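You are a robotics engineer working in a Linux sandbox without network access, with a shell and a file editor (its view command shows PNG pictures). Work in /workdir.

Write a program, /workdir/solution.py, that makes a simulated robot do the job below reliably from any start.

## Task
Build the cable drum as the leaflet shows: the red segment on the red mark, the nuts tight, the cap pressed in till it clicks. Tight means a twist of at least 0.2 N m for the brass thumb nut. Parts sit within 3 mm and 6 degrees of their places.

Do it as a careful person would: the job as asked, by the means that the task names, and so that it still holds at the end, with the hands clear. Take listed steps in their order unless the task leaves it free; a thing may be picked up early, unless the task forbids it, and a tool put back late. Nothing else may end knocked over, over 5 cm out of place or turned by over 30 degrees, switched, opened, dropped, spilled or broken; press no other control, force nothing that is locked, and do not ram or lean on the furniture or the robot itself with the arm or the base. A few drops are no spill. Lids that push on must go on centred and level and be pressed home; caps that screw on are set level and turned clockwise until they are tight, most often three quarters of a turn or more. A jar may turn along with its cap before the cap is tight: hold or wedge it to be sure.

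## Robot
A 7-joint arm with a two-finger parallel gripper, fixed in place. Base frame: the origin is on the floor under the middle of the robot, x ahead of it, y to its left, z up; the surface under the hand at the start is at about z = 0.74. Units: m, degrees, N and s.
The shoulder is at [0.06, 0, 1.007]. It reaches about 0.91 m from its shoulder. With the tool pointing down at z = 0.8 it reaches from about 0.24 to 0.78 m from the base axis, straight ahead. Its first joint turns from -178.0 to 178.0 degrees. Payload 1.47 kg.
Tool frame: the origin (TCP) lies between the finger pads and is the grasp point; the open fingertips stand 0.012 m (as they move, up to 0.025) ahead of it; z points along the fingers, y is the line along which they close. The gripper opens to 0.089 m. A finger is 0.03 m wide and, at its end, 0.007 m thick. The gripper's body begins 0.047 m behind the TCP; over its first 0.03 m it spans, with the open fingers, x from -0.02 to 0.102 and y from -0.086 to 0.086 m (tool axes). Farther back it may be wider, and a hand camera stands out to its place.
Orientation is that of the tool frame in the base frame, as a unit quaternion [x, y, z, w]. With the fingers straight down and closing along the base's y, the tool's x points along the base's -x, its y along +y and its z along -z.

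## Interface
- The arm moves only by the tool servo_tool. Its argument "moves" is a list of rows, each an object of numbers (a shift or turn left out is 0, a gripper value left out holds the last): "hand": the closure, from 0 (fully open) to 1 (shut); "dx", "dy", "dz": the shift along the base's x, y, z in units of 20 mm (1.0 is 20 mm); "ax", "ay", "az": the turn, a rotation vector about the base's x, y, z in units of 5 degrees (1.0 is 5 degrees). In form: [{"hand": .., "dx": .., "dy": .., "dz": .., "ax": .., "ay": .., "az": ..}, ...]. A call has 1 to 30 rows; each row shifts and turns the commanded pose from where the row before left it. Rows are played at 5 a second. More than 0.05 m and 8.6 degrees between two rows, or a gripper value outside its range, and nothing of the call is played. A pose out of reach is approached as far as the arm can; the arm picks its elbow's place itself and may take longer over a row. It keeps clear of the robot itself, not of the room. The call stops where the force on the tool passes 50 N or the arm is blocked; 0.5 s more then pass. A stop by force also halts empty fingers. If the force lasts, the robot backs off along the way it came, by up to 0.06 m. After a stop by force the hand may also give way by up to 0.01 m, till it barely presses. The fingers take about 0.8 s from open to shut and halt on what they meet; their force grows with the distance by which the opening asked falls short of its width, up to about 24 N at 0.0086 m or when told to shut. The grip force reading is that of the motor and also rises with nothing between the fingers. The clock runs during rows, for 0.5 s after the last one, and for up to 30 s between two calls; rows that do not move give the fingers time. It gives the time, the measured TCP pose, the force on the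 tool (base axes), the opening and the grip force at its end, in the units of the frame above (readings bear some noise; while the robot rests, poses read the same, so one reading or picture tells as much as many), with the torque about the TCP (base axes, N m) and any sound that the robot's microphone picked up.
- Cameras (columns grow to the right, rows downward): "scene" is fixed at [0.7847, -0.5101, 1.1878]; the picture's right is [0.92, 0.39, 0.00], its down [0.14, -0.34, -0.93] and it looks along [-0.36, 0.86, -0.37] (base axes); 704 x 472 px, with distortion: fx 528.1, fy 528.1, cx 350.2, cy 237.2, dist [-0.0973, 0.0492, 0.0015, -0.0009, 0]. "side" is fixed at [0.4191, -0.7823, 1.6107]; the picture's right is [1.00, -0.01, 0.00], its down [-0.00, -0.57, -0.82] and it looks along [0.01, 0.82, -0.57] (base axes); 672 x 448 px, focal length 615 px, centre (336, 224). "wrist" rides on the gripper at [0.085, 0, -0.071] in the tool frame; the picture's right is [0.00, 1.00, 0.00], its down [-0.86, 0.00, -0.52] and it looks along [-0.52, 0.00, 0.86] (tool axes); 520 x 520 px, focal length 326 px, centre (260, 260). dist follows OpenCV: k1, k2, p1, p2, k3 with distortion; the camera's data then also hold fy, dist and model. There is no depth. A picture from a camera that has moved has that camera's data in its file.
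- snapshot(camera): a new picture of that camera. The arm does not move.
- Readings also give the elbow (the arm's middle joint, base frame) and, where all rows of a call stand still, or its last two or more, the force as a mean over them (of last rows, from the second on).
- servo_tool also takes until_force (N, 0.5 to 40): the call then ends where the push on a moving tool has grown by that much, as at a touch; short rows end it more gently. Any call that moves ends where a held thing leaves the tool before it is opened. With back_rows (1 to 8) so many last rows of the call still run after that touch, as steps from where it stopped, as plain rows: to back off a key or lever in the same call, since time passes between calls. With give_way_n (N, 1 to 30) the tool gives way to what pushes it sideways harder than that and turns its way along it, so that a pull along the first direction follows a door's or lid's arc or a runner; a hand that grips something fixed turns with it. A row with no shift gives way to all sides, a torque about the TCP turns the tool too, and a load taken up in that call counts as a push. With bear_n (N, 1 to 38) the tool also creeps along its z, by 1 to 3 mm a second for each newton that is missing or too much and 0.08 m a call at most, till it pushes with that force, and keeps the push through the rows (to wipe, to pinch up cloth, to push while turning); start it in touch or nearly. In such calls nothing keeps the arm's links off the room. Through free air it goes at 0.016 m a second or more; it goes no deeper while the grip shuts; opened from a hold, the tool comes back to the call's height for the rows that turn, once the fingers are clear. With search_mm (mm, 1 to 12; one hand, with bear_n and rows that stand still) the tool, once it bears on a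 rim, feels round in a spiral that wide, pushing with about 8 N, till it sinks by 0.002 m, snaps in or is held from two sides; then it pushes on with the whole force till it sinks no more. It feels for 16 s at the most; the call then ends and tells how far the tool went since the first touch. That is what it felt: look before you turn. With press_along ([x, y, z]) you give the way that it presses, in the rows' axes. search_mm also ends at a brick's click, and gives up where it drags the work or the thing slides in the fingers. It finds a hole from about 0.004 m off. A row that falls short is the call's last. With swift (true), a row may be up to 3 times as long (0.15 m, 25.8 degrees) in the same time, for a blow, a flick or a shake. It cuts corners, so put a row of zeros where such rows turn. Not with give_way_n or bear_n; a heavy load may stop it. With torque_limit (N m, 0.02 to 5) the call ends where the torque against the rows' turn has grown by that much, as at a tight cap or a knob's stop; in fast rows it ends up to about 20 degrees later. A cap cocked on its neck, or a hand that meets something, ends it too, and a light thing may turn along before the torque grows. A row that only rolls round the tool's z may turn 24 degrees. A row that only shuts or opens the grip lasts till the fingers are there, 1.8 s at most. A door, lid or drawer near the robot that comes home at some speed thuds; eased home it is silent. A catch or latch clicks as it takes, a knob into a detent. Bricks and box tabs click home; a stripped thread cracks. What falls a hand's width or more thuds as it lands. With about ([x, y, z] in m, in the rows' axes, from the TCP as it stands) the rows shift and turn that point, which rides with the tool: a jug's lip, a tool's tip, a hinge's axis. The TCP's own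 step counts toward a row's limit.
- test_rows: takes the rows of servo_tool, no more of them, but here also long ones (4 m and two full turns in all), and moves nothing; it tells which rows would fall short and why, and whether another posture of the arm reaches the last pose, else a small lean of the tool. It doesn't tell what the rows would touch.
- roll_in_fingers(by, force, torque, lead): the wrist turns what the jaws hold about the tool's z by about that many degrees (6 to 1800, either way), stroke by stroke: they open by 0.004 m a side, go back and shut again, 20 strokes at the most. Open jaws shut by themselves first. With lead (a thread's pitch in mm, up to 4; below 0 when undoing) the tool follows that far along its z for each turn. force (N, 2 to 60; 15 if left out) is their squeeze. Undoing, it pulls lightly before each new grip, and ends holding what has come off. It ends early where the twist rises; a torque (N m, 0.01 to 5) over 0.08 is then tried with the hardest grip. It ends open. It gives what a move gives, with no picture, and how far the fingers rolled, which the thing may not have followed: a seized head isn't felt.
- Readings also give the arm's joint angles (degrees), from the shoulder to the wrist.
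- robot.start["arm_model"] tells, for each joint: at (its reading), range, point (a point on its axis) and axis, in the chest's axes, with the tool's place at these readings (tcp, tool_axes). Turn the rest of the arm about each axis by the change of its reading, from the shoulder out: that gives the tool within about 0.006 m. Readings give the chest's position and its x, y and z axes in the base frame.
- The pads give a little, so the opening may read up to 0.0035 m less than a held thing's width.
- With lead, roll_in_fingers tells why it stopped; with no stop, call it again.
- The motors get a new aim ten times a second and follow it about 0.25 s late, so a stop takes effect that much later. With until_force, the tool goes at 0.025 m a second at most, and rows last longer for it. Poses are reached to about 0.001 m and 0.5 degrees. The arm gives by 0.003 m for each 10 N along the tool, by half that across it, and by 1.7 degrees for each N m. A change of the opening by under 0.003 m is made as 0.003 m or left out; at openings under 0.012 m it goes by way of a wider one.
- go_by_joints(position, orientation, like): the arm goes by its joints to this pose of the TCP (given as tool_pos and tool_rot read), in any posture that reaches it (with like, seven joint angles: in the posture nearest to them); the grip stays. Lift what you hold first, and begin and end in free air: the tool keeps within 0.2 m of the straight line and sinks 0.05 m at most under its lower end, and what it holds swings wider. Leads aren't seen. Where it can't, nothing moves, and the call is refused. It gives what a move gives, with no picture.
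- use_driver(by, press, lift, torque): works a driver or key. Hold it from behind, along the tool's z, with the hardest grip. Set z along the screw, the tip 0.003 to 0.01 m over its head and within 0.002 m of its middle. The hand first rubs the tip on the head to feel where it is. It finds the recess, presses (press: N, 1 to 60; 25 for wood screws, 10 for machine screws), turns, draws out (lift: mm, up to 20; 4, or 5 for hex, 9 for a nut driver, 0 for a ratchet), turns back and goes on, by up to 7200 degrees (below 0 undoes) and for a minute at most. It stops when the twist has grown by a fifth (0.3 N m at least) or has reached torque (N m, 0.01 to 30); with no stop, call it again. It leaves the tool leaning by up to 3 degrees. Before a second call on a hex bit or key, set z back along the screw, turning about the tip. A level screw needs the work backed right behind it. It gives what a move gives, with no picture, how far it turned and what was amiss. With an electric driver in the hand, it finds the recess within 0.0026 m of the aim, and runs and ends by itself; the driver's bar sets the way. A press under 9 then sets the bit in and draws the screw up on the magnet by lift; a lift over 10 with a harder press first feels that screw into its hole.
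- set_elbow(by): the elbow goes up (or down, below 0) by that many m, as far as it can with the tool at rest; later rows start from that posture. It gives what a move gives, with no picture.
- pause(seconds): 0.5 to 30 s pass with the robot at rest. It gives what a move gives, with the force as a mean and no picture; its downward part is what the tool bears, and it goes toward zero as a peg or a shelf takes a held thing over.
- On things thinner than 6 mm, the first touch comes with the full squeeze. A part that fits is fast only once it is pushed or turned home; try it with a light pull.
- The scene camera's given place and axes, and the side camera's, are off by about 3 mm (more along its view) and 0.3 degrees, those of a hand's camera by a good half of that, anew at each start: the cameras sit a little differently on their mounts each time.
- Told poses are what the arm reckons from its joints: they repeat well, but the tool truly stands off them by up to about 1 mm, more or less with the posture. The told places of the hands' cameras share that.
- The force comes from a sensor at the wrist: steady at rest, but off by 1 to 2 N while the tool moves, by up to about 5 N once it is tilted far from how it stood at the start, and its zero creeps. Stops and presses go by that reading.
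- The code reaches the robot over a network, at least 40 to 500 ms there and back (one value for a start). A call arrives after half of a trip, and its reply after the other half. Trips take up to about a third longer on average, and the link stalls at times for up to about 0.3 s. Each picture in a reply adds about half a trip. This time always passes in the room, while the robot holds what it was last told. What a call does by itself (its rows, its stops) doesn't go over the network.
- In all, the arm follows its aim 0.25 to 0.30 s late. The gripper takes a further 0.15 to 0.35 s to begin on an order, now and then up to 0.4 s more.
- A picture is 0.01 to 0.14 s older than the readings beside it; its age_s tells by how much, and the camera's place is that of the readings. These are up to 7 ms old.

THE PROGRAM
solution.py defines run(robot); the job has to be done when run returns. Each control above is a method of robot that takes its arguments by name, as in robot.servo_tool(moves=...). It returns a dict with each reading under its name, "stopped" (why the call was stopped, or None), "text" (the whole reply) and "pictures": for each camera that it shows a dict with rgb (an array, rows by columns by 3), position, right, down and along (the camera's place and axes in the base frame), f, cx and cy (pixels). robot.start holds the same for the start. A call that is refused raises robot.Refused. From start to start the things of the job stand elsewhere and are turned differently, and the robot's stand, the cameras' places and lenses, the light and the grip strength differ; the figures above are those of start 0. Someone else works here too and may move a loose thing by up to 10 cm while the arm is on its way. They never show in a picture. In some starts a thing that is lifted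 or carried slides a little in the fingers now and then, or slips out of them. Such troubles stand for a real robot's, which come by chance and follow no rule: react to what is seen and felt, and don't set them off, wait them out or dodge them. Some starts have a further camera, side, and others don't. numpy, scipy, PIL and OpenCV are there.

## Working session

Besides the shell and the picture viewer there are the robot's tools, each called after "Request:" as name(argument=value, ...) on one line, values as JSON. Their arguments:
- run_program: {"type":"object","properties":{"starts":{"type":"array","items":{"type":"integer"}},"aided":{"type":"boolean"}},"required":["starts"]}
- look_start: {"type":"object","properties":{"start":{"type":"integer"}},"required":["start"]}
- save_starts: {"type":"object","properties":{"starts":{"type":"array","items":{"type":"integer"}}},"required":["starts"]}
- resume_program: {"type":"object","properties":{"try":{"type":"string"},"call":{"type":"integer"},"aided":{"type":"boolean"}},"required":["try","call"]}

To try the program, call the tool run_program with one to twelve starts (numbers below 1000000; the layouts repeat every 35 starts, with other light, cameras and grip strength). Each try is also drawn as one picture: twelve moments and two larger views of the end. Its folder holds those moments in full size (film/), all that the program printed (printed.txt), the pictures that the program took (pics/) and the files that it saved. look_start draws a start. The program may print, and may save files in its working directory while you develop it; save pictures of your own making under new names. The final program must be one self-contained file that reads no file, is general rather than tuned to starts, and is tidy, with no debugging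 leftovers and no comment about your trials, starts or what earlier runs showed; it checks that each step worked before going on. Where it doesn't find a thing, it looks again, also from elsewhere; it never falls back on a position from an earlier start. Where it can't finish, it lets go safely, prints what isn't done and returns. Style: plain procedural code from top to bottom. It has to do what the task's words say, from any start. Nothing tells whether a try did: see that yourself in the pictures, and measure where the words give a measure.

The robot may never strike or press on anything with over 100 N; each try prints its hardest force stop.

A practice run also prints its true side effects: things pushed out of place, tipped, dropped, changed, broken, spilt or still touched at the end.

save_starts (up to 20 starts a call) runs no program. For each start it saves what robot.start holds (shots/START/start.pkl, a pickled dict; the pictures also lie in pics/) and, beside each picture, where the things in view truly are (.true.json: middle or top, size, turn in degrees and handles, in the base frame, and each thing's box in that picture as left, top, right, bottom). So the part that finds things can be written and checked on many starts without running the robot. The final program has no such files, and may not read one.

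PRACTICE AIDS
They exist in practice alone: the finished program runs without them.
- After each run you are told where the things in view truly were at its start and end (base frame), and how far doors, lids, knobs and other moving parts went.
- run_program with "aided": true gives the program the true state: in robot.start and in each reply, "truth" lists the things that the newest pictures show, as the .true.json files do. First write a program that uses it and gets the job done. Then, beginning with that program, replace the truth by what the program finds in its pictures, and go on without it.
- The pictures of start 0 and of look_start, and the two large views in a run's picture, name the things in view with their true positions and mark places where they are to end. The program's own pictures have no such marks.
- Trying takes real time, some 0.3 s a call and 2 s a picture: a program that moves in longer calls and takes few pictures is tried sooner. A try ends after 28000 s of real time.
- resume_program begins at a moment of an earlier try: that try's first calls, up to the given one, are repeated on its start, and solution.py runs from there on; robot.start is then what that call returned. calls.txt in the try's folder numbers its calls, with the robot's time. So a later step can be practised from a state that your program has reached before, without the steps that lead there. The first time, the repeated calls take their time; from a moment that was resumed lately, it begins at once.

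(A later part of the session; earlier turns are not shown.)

```bash
cd /workdir && cat src/45_kit_search.py src/50_finding.py
```

```text
# ---------------------------------------------------------------- finding the dark discs

TABLE_HEIGHT = 0.74
BOARD_CORNERS = [(-0.38, -0.165, 0), (0.38, -0.165, 0), (0.38, 0.105, 0), (-0.38, 0.105, 0), (-0.38, -0.165, 0)]
LAYOUT = model([disc(0.1, 0, HUB_TOP), disc(0.1, 0, 0.013, CHEEK_REST[:2, 3])],
               [rim(0.1, HUB_TOP, step=0.008), rim(0.1, 0.013, CHEEK_REST[:2, 3], step=0.008), line(*BOARD_CORNERS, step=0.015)])


def coarse_maps(view, blur):
    """A view with its blurred edge grain and a map of what is dark grey."""
    brightness = view["image"].mean(2) / view["image"].mean()
    return view, cv2.GaussianBlur(view["grain"], (0, 0), blur) * blur, np.exp(-brightness ** 4 - (view["chroma"] ** 2).sum(2) / 0.05)


def disc_scores(maps, places, rotation, edges, faces):
    """For each place, how well the views show the edges, and dark grey at the points of the faces."""
    scores = np.zeros(len(places))
    for (view, grain, dark), first in itertools.product(maps, range(0, len(places), 20000)):
        some = places[first:first + 20000, None]
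        scores[first:first + 20000] += (edge_agreement(view, grain, some + edges[:, :3] @ rotation.T, edges[:, 3:] @ rotation.T).mean(1)
                                        + 0.5 * sample(dark, project(view, some + faces @ rotation.T)).mean(1))
    return scores


def guess_kit(views):
    """The pose at which the board with its two dark discs best suits the views."""
    maps, face = [coarse_maps(view, 2) for view in views], rim(0.07, HUB_TOP, step=0.03)[:, :3]
    grid = np.mgrid[0:0.9:0.008, -0.8:0.8:0.008, 0:1][..., 0].transpose(1, 2, 0) + Z * (TABLE_HEIGHT - TABLE_TOP)
    scores = disc_scores(maps, grid.reshape(-1, 3), np.eye(3), rim(0.1, HUB_TOP, step=0.015), face).reshape(grid.shape[:2])
    peaks = scores == ndimage.maximum_filter(scores, 9)
    places = grid[peaks][np.argsort(-scores[peaks])[:8]]
    places = (places[:, None] + np.mgrid[-1:2, -1:2, 0:1].reshape(3, -1).T * 0.006).reshape(-1, 3)
    faces = np.vstack([face, face + CHEEK_REST[:3, 3] - Z * HUB_TOP])
    table = np.array([disc_scores(maps, places, about(Z, yaw), LAYOUT["edges"], faces) for yaw in range(0, 360, 2)])
    yaw, place = np.unravel_index(table.argmax(), table.shape)
    return fit(views, LAYOUT, pose(places[place], about(Z, 2 * yaw)), [], (6, 4, 3), (0.01, 0.01, 0.001, 1e-4, 1e-4, 0.1))


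def find_leaflet(job, views):
    """Where along the back of the board the leaflet stands."""
    middle, edges = job["kit"] @ LEAFLET_PLACE, LEAFLET["edges"]
    frames = np.array([middle @ pose(shift) for shift in np.mgrid[-0.12:0.12:0.003, -0.005:0.016:0.005, 0:1].reshape(3, -1).T])
    points, tangents = frames[:, None, :3, 3] + edges[:, :3] @ middle[:3, :3].T, edges[:, 3:] @ middle[:3, :3].T
    scores = sum(edge_agreement(view, coarse_maps(view, 1.5)[1], points, tangents).mean(1) for view in views)
    return fit(views, LEAFLET, frames[scores.argmax()], [], (4, 3, 2), (0.003, 0.002, 0.0001, 1e-4, 1e-4, 0.01))


def fit_cheek(job, views, guess, blockers):
    """Fits the cheek from a rough pose, turned to where its red ring shows; gives (quality, pose)."""
    frame = fit(views, MODELS["cheek"], guess, blockers, (14, 10, 7, 5, 3), (0.01, 0.01, 0.005, 0.1, 0.1, 0.001))
    spins = np.array([frame @ pose(rotation=about(Z, spin)) for spin in range(0, 360, 2)])
    rings = np.array([apply(spin, rim(0.011, 0, ANCHOR)[:, :3]) for spin in spins])
    redness = sum(sample(tint(job, view, "red") * (1 - view["glare"]), project(view, rings)).mean(1) for view in views)
    frame = fit(views, MODELS["cheek"], spins[redness.argmax()], blockers, (6, 4, 3, 2, 2), (0.003, 0.003, 0.003, 0.1, 0.1, 0.1))
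    return edge_quality(views, MODELS["cheek"], frame, blockers), frame


def search_cheek(job, views, guess, blockers):
    """Looks for the cheek at a guessed pose, and then all around it, level or leaning; gives (quality, pose)."""
    fits = [fit_cheek(job, views, guess, blockers)]
    if fits[0][0] < 0.65:
        places = np.mgrid[-0.128:0.13:0.008, -0.128:0.13:0.008, 0:0.1:0.01].reshape(3, -1).T + [*guess[:2, 3], job["kit"][2, 3]]
        places = places[distance(placed([disc(0.1, -0.02, RIM_TOP)], job["kit"])[0], places) > 0]
        edges, face = np.vstack([rim(0.1, 0, step=0.02), rim(0.0228, 0.015, step=0.012)]), rim(0.07, 0, step=0.04)[:, :3]
        maps, trials = [coarse_maps(view, 3) for view in views], []
        for rotation in leanings(((0, 1), (8, 6), (16, 12), (24, 16), (33, 20))):
            scores = disc_scores(maps, places, rotation, edges, face)
            trials += [(scores[index], pose(places[index], rotation)) for index in np.argsort(-scores)[:2]]
        fits += [fit_cheek(job, views, frame, blockers) for _, frame in sorted(trials, key=lambda trial: -trial[0])[:12]]
    return max(fits, key=lambda entry: entry[0])


# ---------------------------------------------------------------- finding parts

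GOOD_FIT, FAIR_FIT, POOR_FIT = 0.55, 0.35, 0.2
AT_REST, LEANING = (0.004, 0.004, 0.0003, 0.003, 0.003, 0.3), (0.003, 0.003, 0.001, 0.15, 0.15, 0.3)
LEAST_LEAN = {"sleeve": 35, "nut": 14, "pin": 14, "cap": 14}
CELL = 0.003
CELLS = np.mgrid[-0.6:0.6:CELL, -0.215:0.29:CELL, 0:1][..., 0].transpose(1, 2, 0)
SQUARE = np.mgrid[-1:1:19j, -1:1:19j, 0:1].reshape(3, -1).T


def template(view, kind, frame, blockers=None):
    """What a part at a pose should show, as a patch of edge grain and colour, with the pixel of its corner."""
    shape = MODELS[kind]
    points, tangents = outline(shape, frame, view["camera"][:3, 3])
    points, tangents = apply(frame, points), tangents @ frame[:3, :3].T
    pixels = np.clip(project(view, points), -200, 700)
    seen = np.ones(len(points), bool) if blockers is None else in_sight(view, points, blockers)
    corner = np.floor(pixels.min(0)).astype(int) - 8
    patch = np.zeros((*np.ceil(pixels.max(0) - corner).astype(int)[::-1] + 9, 3), np.float32)
    x, y = (project(view, points + tangents * 1e-4) - pixels)[seen].T
    grain = np.c_[y * y - x * x, -2 * x * y] / (x * x + y * y + 1e-9)[:, None] / max(seen.sum(), 0.7 * len(seen))
    columns, rows = np.round(pixels[seen] - corner).astype(int).T
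    np.add.at(patch[..., :2], (rows, columns), 0.5 * grain)
    body = np.zeros(patch.shape[:2], np.uint8)
    for piece in shape["pieces"]:
        corners = np.clip(project(view, apply(frame, piece)), -200, 700) - corner
        cv2.fillConvexPoly(body, cv2.convexHull(np.round(corners * 8).astype(np.int32)), 1, shift=3)
    around = cv2.dilate(body, np.ones((7, 7), np.uint8)) - body
    patch[..., 2] = 0.5 * (body / (body.sum() + 1) - around / (around.sum() + 1))
    return patch, corner


def evidence(job, view, kind, blur=0.6):
    """The maps of a view that templates are laid on."""
    grain = cv2.GaussianBlur(view["grain"], (0, 0), blur) * (0.7 + 0.4 * blur)
    return np.dstack([grain, tint(job, view, kind)]).astype(np.float32)


def window(image, corner, size):
    """A part of an image, filled up with zeros beyond its borders."""
    return cv2.warpAffine(image, np.c_[np.eye(2), -corner], (int(size[1]), int(size[0])), flags=cv2.INTER_NEAREST)


def qualities(job, views, kind, frames, blockers):
    """How well the views bear out a part at each pose, by its edges and its colour, from 0 to about 1."""
    result = np.zeros(len(frames))
    for view in views:
        image = evidence(job, view, kind)
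        for index, frame in enumerate(frames):
            patch, corner = template(view, kind, frame, blockers)
            result[index] += (window(image, corner, patch.shape) * patch).sum() / len(views)
    return result


def rank_poses(job, views, kind, trials):
    """From trials of one rotation and many close places each, the best pose of each, the best first."""
    maps = [evidence(job, view, kind, min(0.0009 * view["focal"] / norm(trials[0][1][0] - view["camera"][:3, 3]), 2.5)) for view in views]
    ranked = []
    for rotation, places in trials:
        middle, scores = places[len(places) // 2], 0
        for view, image in zip(views, maps):
            patch, corner = template(view, kind, pose(middle, rotation))
            shifts = project(view, places) - project(view, middle)
            margin = int(min(abs(shifts).max(), 100)) + 1
            response = cv2.matchTemplate(window(image, corner - margin, np.add(patch.shape, 2 * margin)), patch, cv2.TM_CCORR)
            scores += sample(response, shifts[:, None] + margin)[:, 0]
        ranked.append((scores.max(), pose(places[scores.argmax()], rotation)))
    return [frame for _, frame in sorted(ranked, key=lambda entry: -entry[0])]


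def ground_height(job, points):
    """The height of the table, the board, the pin's block or the disc that lies under each point."""
    discs = [solid for solid in obstacles(job) if solid[0] == "disc" and solid[1][0] > 0.039 and solid[2] < 0.02]
    heights = np.full(points.shape[:-1], job["kit"][2, 3] + TABLE_TOP)
    for shape, size, height, frame in placed([BOARD, PIN_BLOCK], job["kit"]) + discs:
        x, y = np.moveaxis((points[..., :2] - frame[:2, 3]) @ frame[:2, :2], -1, 0)
        inside = (flat_distance(shape, size, x, y) < -0.0015) & ((size != PIN_BLOCK[1]) | (np.hypot(x, y) > 0.005))
        heights = np.where(inside, np.maximum(heights, frame[2, 3] + height), heights)
    return heights


def resting_trials(job, kind, near, rotations, lift):
    """For each rotation, the places around a point where the part would lie on the ground, or that much above it."""
    floor = ground_height(job, np.mgrid[-0.1:0.1:201j, -0.1:0.1:201j, 0:1][..., 0].T + near).astype(np.float32)
    trials = []
    for rotation in rotations:
        hull, places = MODELS[kind]["edges"][::3, :3] @ rotation.T, SQUARE * 0.012 + near
        places[:, 2] = lift + (sample(floor, ((places - near)[:, None, :2] + hull[:, :2] + 0.1) / 0.001) - hull[:, 2]).max(1)
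        trials.append((rotation, places))
    return trials


def attitudes(kind, bearing):
    """The ways a part may lie; for a segment, those whose length runs near a bearing."""
    if kind in SEGMENTS:
        tilts = [np.eye(3), *(about(X, angle) for angle in (-90, -25, 25, 90)), about(Y, -14), about(Y, 14)]
        return [about(Z, bearing + half + step) @ tilt for half in (0, 180) for step in range(-18, 19, 6) for tilt in tilts]
    rings = ((0, 1), (25, 8), (52, 18), (70, 20), (90, 24), (110, 20), (130, 14), (155, 8), (180, 1))
    return leanings(rings[:5] if kind == "sleeve" else rings)


def search_part(job, views, kind, guess, blockers, lifts=(0,)):
    """Tries a part in many ways around a guessed pose and fits the best; gives (quality, pose)."""
    shape, best = MODELS[kind], (0, guess)
    wobbles = [np.eye(3)] + [about(polar(1, bearing), 9) for bearing in range(0, 360, 60)]
    for lift in lifts:
        ranked = rank_poses(job, views, kind, resting_trials(job, kind, guess[:3, 3], attitudes(kind, bearing_of(guess)), lift))
        level = [frame for frame in ranked if abs(frame[2, 2]) > 0.999][:2] + [frame for frame in ranked if abs(frame[2, 2]) < 0.001][:2]
        fits = [fit(views, shape, frame, blockers, (5, 3, 2, 2), LEANING if lift else AT_REST) for frame in level]
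        finer = [wobble @ frame[:3, :3] for frame in ranked[:6] for wobble in wobbles]
        for frame in rank_poses(job, views, kind, resting_trials(job, kind, ranked[0][:3, 3], finer, lift))[:5] + [guess]:
            frame = fit(views, shape, frame, blockers, (6, 4, 3, 2, 2), LEANING)
            if lift or abs(frame[2, 2]) < np.cos(np.radians(LEAST_LEAN.get(kind, 0))):
                fits.append(frame)
        scores = qualities(job, views, kind, fits, blockers) - 0.03 * (np.arange(len(fits)) >= len(level)) - 0.05 * (lift > 0)
        if scores.max() > best[0]:
            best = (scores.max(), fits[scores.argmax()])
        if best[0] > GOOD_FIT:
            break
    return best


def overlaps(job, kind, frame, without=None):
    """Whether a part at this pose would share its room with the leaflet, the hub or another part."""
    solids = [solid for solid in obstacles(job, without) if solid[0] != "box" and solid[1][0] > 0.007]
    inner = apply(frame, np.array([piece.mean(0) for piece in MODELS[kind]["pieces"]]))
    across, back, _ = apply(inverse(job["leaflet"]), inner).T
    return ((abs(across) < 0.21) & (back > 0.005)).any() or any(distance(solid, inner).min() < 0.002 for solid in solids)


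def colour_map(job, views, kind):
    """For each cell of the table, how much the views agree that something of a part's colour stands on it."""
    cells = apply(job["kit"], CELLS).reshape(-1, 3)
    cells[:, 2] = ground_height(job, cells)
    table, solids, grey, result = placed([TABLE], job["kit"])[0], obstacles(job), HUES[kind] == HUES["white"], 0
    alike = placed([LABEL], job["kit"]) + placed(LEAFLET["solids"], job["leaflet"])
    alike += [solid for solid in solids if grey and solid[0] != "box" and 0.007 < solid[1][0] < 0.099]
    for height in (0.008, 0.016, 0.024, 0.038):
        total, count = np.zeros(len(cells)), np.full(len(cells), 0.3)
        for view in views:
            eye, points = view["camera"][:3, 3], cells + Z * height
            behind = points + (points - eye) * (height / (eye[2] - points[:, 2:]))
            seen = in_sight(view, points, solids)
            seen[seen] = ~hidden(behind[seen], eye, alike, 0.002)
            if grey:
                seen[seen] = distance(table, behind[seen] * [1, 1, 0] + Z * table[3][2, 3]) < 0
            total[seen] += ndimage.map_coordinates(tint(job, view, kind), project(view, points[seen]).T[::-1], order=1)
            count[seen] += 1
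        result = np.maximum(result, total / count)
    return result.reshape(CELLS.shape[:2]).astype(np.float32)


def likeliest_spot(kind, colours):
    """How well a colour map shows a part's footprint at best, with that cell and bearing."""
    x, y = np.mgrid[-18:19, -18:19] * CELL
    best = (0, None, None)
    for bearing in range(0, 180, 15) if kind in SEGMENTS else (0,):
        along, across = (x * vector[0] + y * vector[1] for vector in (polar(1, bearing), polar(1, bearing + 90)))
        footprint = (abs(along) < 0.041) & (abs(across) < 0.014) if kind in SEGMENTS else np.hypot(x, y) < MODELS[kind]["solids"][-1][1][0]
        response = cv2.filter2D(colours, -1, (footprint / footprint.sum()).astype(np.float32))
        if response.max() > best[0]:
            best = (response.max(), CELLS[np.unravel_index(response.argmax(), response.shape)], bearing)
    return best


def views_of(views, point, blockers):
    """The few views that show a point best."""
    around = point + 0.008 * np.array([X, -X, Y, -Y])
    showing = [view for view in views if in_sight(view, around, blockers).mean() > 0.7]
    return sorted(showing, key=lambda view: norm(point - view["camera"][:3, 3]))[:3]


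def candidates(job, views, kind, lifts):
    """Fits of a missing part at the likeliest spots of the table, as (quality, kind, pose)."""
    colours, found, blockers = colour_map(job, views, kind), [], obstacles(job)
    for _ in range(missing(job, kind) + 7):
        strength, cell, bearing = likeliest_spot(kind, colours)
        if strength < 0.12 or sum(entry[0] > GOOD_FIT for entry in found) >= missing(job, kind):
            break
        colours[norm(CELLS - cell, axis=2) < 0.016] = 0
        guess = job["kit"] @ pose(cell, about(Z, bearing))
        guess[2, 3] = ground_height(job, guess[:3, 3]) + 0.02
        showing = views_of(views, guess[:3, 3] + Z * 0.012, blockers)
        if not showing:
            continue
        score, frame = search_part(job, showing, kind, guess, blockers, lifts)
        score -= 0.1 * sum(kind == other and norm(frame[:3, 3] - place) < 0.02 for other, place in job["decoys"])
        log("   seed", kind, round(strength, 2), mm(cell), [v.get("n") for v in showing], round(score, 2))  #D
        if score > POOR_FIT and not overlaps(job, kind, frame) and all(norm((frame - entry[2])[:3, 3]) > 0.012 for entry in found):
            found.append((score, kind, frame))
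            for solid in placed(MODELS[kind]["solids"], frame):
                colours[distance(solid, apply(job["kit"], CELLS) * [1, 1, 0] + Z * frame[2, 3]) < 0.006] = 0
    return found


def missing(job, kind):
    return COUNTS[kind] - sum(part["kind"] == kind for part in job["parts"])


def find_parts(job, views, least, lifts=(0,)):
    """Adds what the views show of the missing parts to the known ones, the best fits first."""
    for kinds in (SEGMENTS, ("cap",), ("nut", "pin"), ("sleeve",)):
        found = [entry for kind in kinds if missing(job, kind) for entry in candidates(job, views, kind, lifts)]
        for score, kind, frame in sorted(found, key=lambda entry: -entry[0]):
            if score > least and missing(job, kind) and not overlaps(job, kind, frame):
                job["parts"].append({"kind": kind, "pose": frame, "built": False, "tries": 0})
                log("  found", kind, round(score, 2), where(job, frame), off(kind, frame))  #D


def forget(job, part):
    job["parts"] = [other for other in job["parts"] if other is not part]


def doubt(job, part):
    """Takes a find for mistaken, so that the next search prefers another spot."""
    job["decoys"].append((part["kind"], part["pose"][:3, 3]))
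    forget(job, part)


def forget_moved(job, views):
    """Drops the loose parts that the views should show and do not."""
    for part in job["parts"]:
        kind, frame, blockers = part["kind"], part["pose"], obstacles(job, part)
        body = apply(frame, np.vstack(MODELS[kind]["pieces"]) * 0.7 + Z * 0.001) if kind != "cheek" else None
        if part["built"] or body is None:
            continue
        showing = [view for view in views if norm((view["camera"] - frame)[:3, 3]) < 0.33 and in_sight(view, body, blockers).mean() > 0.8]
        if showing:
            score = qualities(job, showing, kind, [frame, fit(showing, MODELS[kind], frame, blockers, (3, 2), AT_REST)], blockers).max()
            if score < (0.12 if kind == "sleeve" else 0.3):
                log("  gone", kind, round(score, 2), where(job, frame), [v["n"] for v in showing])  #D
                forget(job, part)


NEAR_SPOTS = [(-0.2, 0.03), (-0.36, 0.07), (-0.42, -0.07), (-0.3, -0.08), (-0.38, -0.2), (-0.25, -0.2), (-0.12, -0.2),
              (0.01, -0.2), (0.14, -0.2), (0.27, -0.19), (0.4, -0.17)]
FAR_SPOTS = [(0.5, -0.1), (0.45, 0.08), (0.3, 0.03), (0.13, 0.04), (0.05, -0.05), (-0.05, 0.03), (-0.13, -0.06), (-0.3, 0.17),
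             (-0.47, 0.15), (-0.5, 0), (-0.48, -0.17)]


def survey(job, spots, height):
    """Views from above of spots of the bench, each round from another side."""
    set_hand(job, OPEN)
    wish = Z + polar(0.35, 140 * job["rounds"]) * (job["rounds"] > 0)
    return [view for spot in spots for view in look(job, apply(job["kit"], (*spot, 0)), height, wish, job["kit"][:3, 1])]


def all_missing(job):
    return sum(missing(job, kind) for kind in COUNTS)


def take_stock(job):
    """Looks over the bench, and farther and closer as long as parts are missing."""
    views = []
    for spots, height, least, lifts in ((NEAR_SPOTS, 0.25, 0.42, (0,)), (FAR_SPOTS, 0.26, POOR_FIT, (0, 0.012, 0.024))):
        views += survey(job, spots, height)
        forget_moved(job, views)
        find_parts(job, views, least, lifts)
        if not all_missing(job):
            break
    job["unfound"], job["rounds"] = all_missing(job), job["rounds"] + 1


def keep_track(job, views):
    """Checks the known parts against new views, and searches for those that have been moved or have fallen."""
    forget_moved(job, views)
    if all_missing(job) > job["unfound"]:
        find_parts(job, views, 0.5, (0, 0.012))
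    if all_missing(job) > job["unfound"]:
        take_stock(job)
```

```bash
cd /workdir && cat src/60_grasps.py src/70_handling.py
```

```text
# ---------------------------------------------------------------- planning grasps

def symmetries(kind):
    """The turns that leave a part as it is."""
    spins = [about(Z, angle) for angle in range(0, 360, 15)] if kind in ROUND else [np.eye(3)]
    flips = [np.eye(3), about(Y, 180)] if kind in (*SEGMENTS, "sleeve") else [np.eye(3)]
    return np.array([pose(rotation=spin @ flip) for flip in flips for spin in spins])


def squared_up(kind, frame):
    """The same pose of a round part, spun so that its x axis is level."""
    axis = frame[:3, 2]
    if kind not in ROUND or abs(axis[2]) > 0.999:
        return frame
    level = unit(np.cross(Z, axis))
    return pose(frame[:3, 3], np.c_[level, np.cross(axis, level), axis])


def make_hold(frame, width, tilt, aside, depth, cost):
    """Fingers that close along a frame's y on its origin, which lies aside of their middle and behind their tips."""
    tool = frame @ pose(rotation=tool_rotation(0, tilt)) @ pose((-aside, 0, depth - fingertip(width)))
    return {"tool": tool, "width": width, "tilt": tilt, "aside": aside, "cost": cost}


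def round_holds(width, low, high, tilts):
    """Holds across a cylinder, rated by how much of its length the pads touch."""
    holds, heights = [], np.arange(low, high, 0.0005)
    for tilt in tilts:
        for aside, depth in itertools.product((0,) if tilt % 180 == 0 else (-0.01, -0.005, 0, 0.005, 0.01), np.arange(-0.008, 0.0081, 0.002)):
            hold = make_hold(pose((0, 0, (low + high) / 2)), width, tilt, aside, depth, 0)
            x, _, z = apply(inverse(hold["tool"]), heights[:, None] * Z).T
            touch = ((abs(x) < 0.015) & (z < fingertip(width))).sum() * 0.0005
            if touch >= 0.0055:
                holds.append(dict(hold, cost=max(min(0.016, high - low) - touch, 0) * 120 + abs(aside) * 30 + abs(depth - 0.004) * 20))
    return holds


def end_holds(length, middle):
    """Holds of a round part by its two end faces."""
    frame = pose((0, 0, middle), about(X, 90))
    return [make_hold(frame, length, 0, 0, depth, 1.5 - depth * 60) for depth in (0.003, 0.0055, 0.008)]


def segment_holds():
    """Holds across the rim of a segment, and across its flat faces for one that lies on its side."""
    holds = []
    for angle, side, tilt, depth in itertools.product((0, -7, 7, -14, 14), (0, 180), (0, -7, 7, -15, 15, -25, 25, 38), (0.005, 0, -0.004)):
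        frame = pose((0, -RIM_RADIUS, 0), about(Z, angle)) @ pose((0, RIM_RADIUS - 0.0008, 0), about(Z, side))
        holds.append(make_hold(frame, 0.0236, tilt, 0, depth, abs(angle) / 16 + abs(tilt) / 30 + (0.005 - depth) * 100))
    for over, tilt, depth in itertools.product((-90, 90), (0, -15, 15, -30, 30, 45), (0.004, 0, -0.003)):
        frame = pose((0, -0.001, 0), about(X, over))
        holds.append(make_hold(frame, 0.024, tilt, 0, depth, 1 + abs(tilt) / 40 + (0.004 - depth) * 80))
    return holds


HOLDS = {
    "red": segment_holds(),
    "white": segment_holds(),
    "sleeve": round_holds(0.016, -0.012, 0.012, range(-90, 91, 10)) + end_holds(0.024, 0),
    "nut": round_holds(0.0254, -0.002, 0.008, range(-180, 180, 10)) + end_holds(0.016, 0),
    "pin": round_holds(0.018, -0.0075, 0.0075, range(-180, 180, 10)),
    "cap": round_holds(0.032, -0.005, 0.005, range(-180, 180, 10)) + end_holds(0.02, -0.005),
    "cheek": [make_hold(pose((0, 0, 0.0075), about(Z, spin)), 0.0456, tilt, 0, 0.0055 - 0.015 * abs(np.sin(np.radians(tilt))), abs(tilt) / 12)
              for spin in range(0, 360, 15) for tilt in (0, -8, 8, -15, 15)],
}
PICK_GAPS, RELEASE_GAP = (0.016, 0.008), 0.007


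def hand_corners(opening):
    """A few outermost points of the hand, for a first quick test of room."""
    corners = np.vstack([skin(solid, 1) for solid in finger_solids(opening)[:4] + finger_solids(opening)[-2:] + HAND_BODY])
    return np.c_[corners, np.full(len(corners), 0.0005)]


def rough_costs(job, tools, width, solids):
    """A first cost of many tool poses: the arm's strain and the lean of the hand, infinite where it cannot be."""
    cost = np.where(tools[:, 2, 2] < -0.3, 1 + tools[:, 2, 2] + 2 * tools[:, 2, 1] ** 2, np.inf)
    usable = np.flatnonzero(np.isfinite(cost))
    for first in range(0, len(usable), 2000):
        batch = usable[first:first + 2000]
        batch = batch[clearance(tools[batch], hand_corners(width + RELEASE_GAP), np.zeros((len(batch), 0, 3)), solids) >= 0]
        free = cost[batch]
        cost[usable[first:first + 2000]] = np.inf
        if len(batch):
            cost[batch] = free + strain(*solve_arm(job, tools[batch])[:2])
    return cost


def approach_pose(tool):
    return tool @ pose((0, 0, -0.04))


def hand_cost(job, tool, width, gap, solids):
    """The cost of coming to a pose with open fingers, closing them there, and going up with a load, or the reverse."""
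    way = [tool, tool @ pose((0, 0, -0.015)), approach_pose(tool)]
    opened = rate_poses(job, way, hand_spheres(width + gap), solids).max()
    if np.isinf(opened):
        return opened
    return max(opened, rate_poses(job, [tool, shifted(tool, Z * 0.015), shifted(tool, Z * 0.035)], hand_spheres(width), solids).max())


def best_of(job, tools, costs, width, gaps, solids):
    """Of tool poses with rough costs, the cheapest that passes the full test, as (cost, index, gap)."""
    best = (np.inf, None, None)
    for index in np.argsort(costs)[:6]:
        for rank, gap in enumerate(gaps):
            if costs[index] + 0.5 * rank < best[0]:
                best = min(best, (costs[index] + 0.5 * rank + hand_cost(job, tools[index], width, gap, solids), index, gap), key=lambda entry: entry[0])
    return best


def plan_move(job, part, goals, holds):
    """The best way to take a part and bring it to one of the goals, given as (pose, cost); None if there is none."""
    kind, solids = part["kind"], obstacles(job, part)
    sources = squared_up(kind, part["pose"]) @ symmetries(kind)
    targets = np.concatenate([goal @ symmetries(kind) for goal, _ in goals])
    target_costs = np.repeat([cost for _, cost in goals], len(sources))
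    tools, options = np.array([hold["tool"] for hold in holds]), []
    for width in {hold["width"] for hold in holds}:
        group = np.flatnonzero([hold["width"] == width for hold in holds])
        picks = rough_costs(job, (sources[None] @ tools[group, None]).reshape(-1, 4, 4), width, solids).reshape(len(group), -1)
        group, picks = group[np.isfinite(picks.min(1))], picks[np.isfinite(picks.min(1))]
        places = rough_costs(job, (targets[None] @ tools[group, None]).reshape(-1, 4, 4), width, solids).reshape(len(group), len(targets))
        options += [(holds[index], pick, place + target_costs) for index, pick, place in zip(group, picks, places)]
    options.sort(key=lambda option: option[0]["cost"] + option[1].min() + option[2].min())
    plans = []
    for hold, picks, places in options[:60]:
        if len(plans) >= 5 or np.isinf(places.min()):
            break
        pick_cost, source, gap = best_of(job, sources @ hold["tool"], picks, hold["width"], PICK_GAPS, solids)
        if np.isfinite(pick_cost):
            place_cost, target, _ = best_of(job, targets @ hold["tool"], places, hold["width"], (RELEASE_GAP,), solids)
            if np.isfinite(place_cost):
                plans.append({"cost": hold["cost"] + pick_cost + place_cost, "hold": hold, "gap": gap,
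                              "source": sources[source], "target": targets[target]})
    return min(plans, key=lambda plan: plan["cost"], default=None)


def plan_placing(job, goals):
    """The best of the goals for the part as it sits in the hand, as the part's pose; None if there is none."""
    turns, solids, width = symmetries(job["held"]["kind"]), obstacles(job), round(job["reading"]["opening"], 3)
    targets = np.concatenate([goal @ turns for goal, _ in goals])
    tools = targets @ inverse(job["grip"])
    costs = rough_costs(job, tools, width, solids) + np.repeat([cost for _, cost in goals], len(turns))
    costs += [angle_between(tool[:3, 0], tool_pose(job)[:3, 0]) / 400 for tool in tools]
    cost, index, _ = best_of(job, tools, costs, width, (RELEASE_GAP,), solids)
    return targets[index] if np.isfinite(cost) else None


def free_spots(job, part, room):
    """A few places on the board or the table with room around them and within easy reach."""
    cells = CELLS[::4, ::4].reshape(-1, 3)
    points = apply(job["kit"], cells)
    board, table = (flat_distance("box", solid[1], *(cells - solid[3][:3, 3])[:, :2].T) for solid in (BOARD, TABLE))
    points[:, 2] = job["kit"][2, 3] + np.where(board < 0, 0, TABLE_TOP)
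    space = np.min([distance(solid, points + Z * 0.012) for solid in obstacles(job, part) if solid[1] not in (BOARD[1], TABLE[1])], 0)
    reach = norm((points - job["arm"]["shoulder"])[:, :2], axis=1)
    cost = abs(reach - 0.48) * 6 + np.maximum(room + 0.04 - space, 0) * 30 + norm(points - part["pose"][:3, 3], axis=1)
    cost[(space < room) | (abs(board) < room * 0.7) | (table > -room - 0.015)] = np.inf
    spots = []
    while len(spots) < 4 and np.isfinite(cost.min()):
        spots.append((points[cost.argmin()], cost.min() * 0.3))
        cost[norm(points - spots[-1][0], axis=1) < 0.07] = np.inf
    return spots


def resting_goals(job, part, rotations):
    """Goals that set a part down at free spots in the given rotations, or let it go just over them."""
    if part["kind"] == "cheek":
        return [(job["kit"] @ CHEEK_REST @ pose(rotation=rotation), 0) for rotation in rotations]
    goals = []
    for spot, cost in free_spots(job, part, 0.055 if part["kind"] in SEGMENTS else 0.028):
        for rotation, gap in itertools.product(rotations, (0, 0.003)):
            lowest = (MODELS[part["kind"]]["edges"][:, :3] @ rotation[2]).min()
            goals.append((pose(spot + Z * (gap - lowest), rotation), cost + gap * 200))
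    return goals


# ---------------------------------------------------------------- taking and setting down

def look_around(job, target, away, without=None):
    """Two views of a point: from above, and from the side."""
    outward = unit((target - job["arm"]["shoulder"]) * [1, 1, 0])
    set_hand(job, OPEN)
    return (look(job, target, away, Z, outward, without)
            + look(job, target, away, unit(Z + 0.7 * np.cross(outward, Z)), about(Z, -50) @ outward, without))


def inspect(job, part):
    """Looks closely at a loose part and what lies around it; tells whether it is there, with its pose renewed."""
    kind, blockers = part["kind"], obstacles(job, part)
    views = look_around(job, part["pose"][:3, 3], {"cheek": 0.29, "red": 0.19, "white": 0.19}.get(kind, 0.15), part)
    if not views:
        return False
    if kind == "cheek":
        score, frame = search_cheek(job, views, part["pose"], blockers)
    else:
        score, frame = search_part(job, views, kind, part["pose"], blockers, (0, 0.012, 0.024))
    log(" inspect", kind, [v["n"] for v in views], round(score, 2), where(job, frame), "moved", mm(frame[:3, 3] - part["pose"][:3, 3]), off(kind, frame))  #D
    there = score > GOOD_FIT if kind == "cheek" else score > FAIR_FIT and not overlaps(job, kind, frame, part)
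    if there or kind == "cheek":
        part["pose"], part["sure"] = frame, kind == "cheek" or score > GOOD_FIT
    else:
        doubt(job, part)
    keep_track(job, views)
    return there and any(other is part for other in job["parts"])


def take(job, part, plan):
    """Grips a part as planned, after a last look at it, and lifts it; tells whether it is in the hand."""
    kind, hold, blockers = part["kind"], plan["hold"], obstacles(job, part)
    set_hand(job, hold["width"] + plan["gap"])
    if not travel(job, approach_pose(plan["source"] @ hold["tool"])):
        return False
    view = take_view(job)
    frame = fit([view], MODELS[kind], plan["source"], blockers, (5, 3, 2), (0.001, 0.001, 0.0001, 0.002, 0.002, 0.01))
    score = edge_quality([view], MODELS[kind], frame, blockers)
    log(" last look", view["n"], round(score, 2), mm(difference(frame, plan["source"])), off(kind, plan["source"]))  #D
    if score < (0.25 if kind in ROUND else 0.4):
        return False
    goal = frame @ hold["tool"]
    arrived = glide(job, goal @ pose((0, 0, -0.004)), 0.004, 0, until_force=6) and glide(job, goal, 0.002, 1, until_force=6)
    if not arrived and norm(difference(goal, tool_pose(job))[:3]) > 0.003:
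        log(" blocked", mm(difference(goal, tool_pose(job))))  #D
        glide(job, approach_pose(goal))
        return False
    set_hand(job, 0)
    log(" gripped", job["reading"]["opening"], mm(difference(goal, tool_pose(job))), job["reading"]["wrist_force"])  #D
    job["held"], job["grip"] = part, inverse(tool_pose(job)) @ frame
    job["grip"][1, 3] = inverse(hold["tool"])[1, 3]
    if abs(job["reading"]["opening"] - hold["width"]) > 0.003:
        let_go(job, hold["width"])
        return False
    glide(job, shifted(tool_pose(job), Z * 0.035), 0.012)
    return not has_dropped(job)


def let_go(job, width):
    """Opens the fingers a little and draws them back."""
    job["held"]["pose"], job["held"] = tool_pose(job) @ job["grip"], None
    set_hand(job, width + RELEASE_GAP)
    glide(job, approach_pose(tool_pose(job)), 0.008)


def recover_dropped(job):
    """Searches for the part that has left the fingers, first where it fell."""
    log(" DROPPED", where(job, tool_pose(job)))  #D
    part, job["held"] = job["held"], None
    spot = np.r_[(tool_pose(job) @ job["grip"])[:2, 3], job["kit"][2, 3] + 0.02]
    part["pose"] = pose(spot)
    if part["kind"] != "cheek":
        forget(job, part)
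    glide(job, raised(job, tool_pose(job), 0.18))
    if part["kind"] == "cheek":
        inspect(job, part)
    else:
        keep_track(job, look_around(job, spot, 0.26))


def measure_grip(job, view, slid=False):
    """Renews where the part sits between the fingers, where it may have slid; tells whether that was found."""
    kind, blockers, tool = job["held"]["kind"], obstacles(job), view["tool"]
    shape, expected, axes = MODELS[kind], view["tool"] @ job["grip"], view["tool"][:3, :3]
    frame = fit([view], shape, expected, blockers, (5, 3, 2, 2), (0.001, 0.001, 0.0002, 0.005, 0.01, 0.005), axes)
    score = edge_quality([view], shape, frame, blockers)
    log("  grip", view["n"], round(score, 2), mm(difference(inverse(tool) @ frame, job["grip"])), off(kind, expected, axes))  #D
    slid = slid or norm((frame - expected)[:3, 3]) > 0.0015
    if slid or score < 0.6:
        best, places = 0 if slid else score + 0.05, expected[:3, 3] + SQUARE[:, [0, 2, 1]] @ axes.T * 0.01
        ranked = rank_poses(job, [view], kind, [(about(axes[:, 1], angle) @ expected[:3, :3], places) for angle in range(-28, 29, 4)])
        straight = rank_poses(job, [view], kind, [(expected[:3, :3], places)])
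        for other in [expected] + straight + ranked[:4]:
            other = fit([view], shape, other, blockers, (8, 5, 3, 2, 2, 2), (0.004, 0.001, 0.004, 0.01, 0.02, 0.02), axes)
            slide, other_score = difference(other, expected), edge_quality([view], shape, other, blockers)
            merit = other_score - 10 * norm(slide[:3]) - 0.35 * norm(slide[3:])
            if merit > best:
                best, score, frame, slid = merit, other_score, other, True
        if slid: log("  slid", view["n"], round(score, 2), mm(difference(inverse(tool) @ frame, job["grip"])), off(kind, frame, axes))  #D
    if score > 0.25:
        job["grip"] = inverse(tool) @ frame
    return score > 0.25


def tool_for(job, target):
    """The tool pose that puts the held part at a pose, leaving a round part's spin as it falls."""
    if job["held"]["kind"] in ROUND:
        held = tool_pose(job) @ job["grip"]
        target = pose(target[:3, 3], swing(held[:3, 2], target[:3, 2]) @ held[:3, :3])
    return target @ inverse(job["grip"])


def carry(job, goals, level):
    """Brings the held part to a level over the best of the goals and measures its grip; gives that goal and the view."""
    for _ in range(3):
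        target = plan_placing(job, goals)
        if target is None or not travel(job, shifted(target, Z * max(level - target[2, 3], 0.015)) @ inverse(job["grip"])) or has_dropped(job):
            log("  carry failed", target is None)  #D
            break
        view, before = take_view(job), job["grip"]
        if not measure_grip(job, view):
            break
        change = difference(job["grip"], before)
        if norm(change[:3]) < 0.003 and norm(change[3:]) < 0.06:
            return target, view
    return None, None


def set_down(job, goals):
    """Carries the held part to one of the places of rest and leaves it there; tells whether it got there."""
    target, _ = carry(job, goals, 0)
    if target is None:
        return False
    glide(job, tool_for(job, target), 0.003, 1, until_force=5)
    if not has_dropped(job):
        let_go(job, job["reading"]["opening"])
    return not job["held"]


def resting_ways(kind):
    """Sets of rotations in which a part may be set down, the most useful first."""
    yaws = range(0, 360, 30)
    if kind in SEGMENTS:
        return [[about(Z, yaw) @ about(X, tilt) for yaw in yaws for tilt in tilts] for tilts in ((0,), (-40, 40))]
    upright, lying = [np.eye(3)], [about(Z, yaw) @ about(X, 90) for yaw in yaws]
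    return {"cheek": [[about(Z, yaw) for yaw in yaws]], "pin": [lying]}.get(kind, [upright, lying])


def move_aside(job, part):
    """Brings a part that cannot be built in as it lies to a free spot, upright or a step nearer to that."""
    for rotations in resting_ways(part["kind"]):
        goals = resting_goals(job, part, rotations)
        plan = plan_move(job, part, goals, HOLDS[part["kind"]])
        log(" aside plan", plan and (round(plan["cost"], 2), {k: v for k, v in plan["hold"].items() if k != "tool"}, where(job, plan["target"])))  #D
        if plan:
            return take(job, part, plan) and set_down(job, goals)
    return False


def empty_hand(job):
    """Leaves the hand empty after a step that went wrong, with every part's place known."""
    for rotations in resting_ways(job["held"]["kind"]) if job["held"] else []:
        if job["held"] and not has_dropped(job):
            set_down(job, resting_goals(job, job["held"], rotations))
    if job["held"] and not has_dropped(job):
        glide(job, shifted(tool_pose(job), -Z * 0.25), 0.004, until_force=5)
    if has_dropped(job):
        recover_dropped(job)
    elif job["held"]:
        let_go(job, job["reading"]["opening"])
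```

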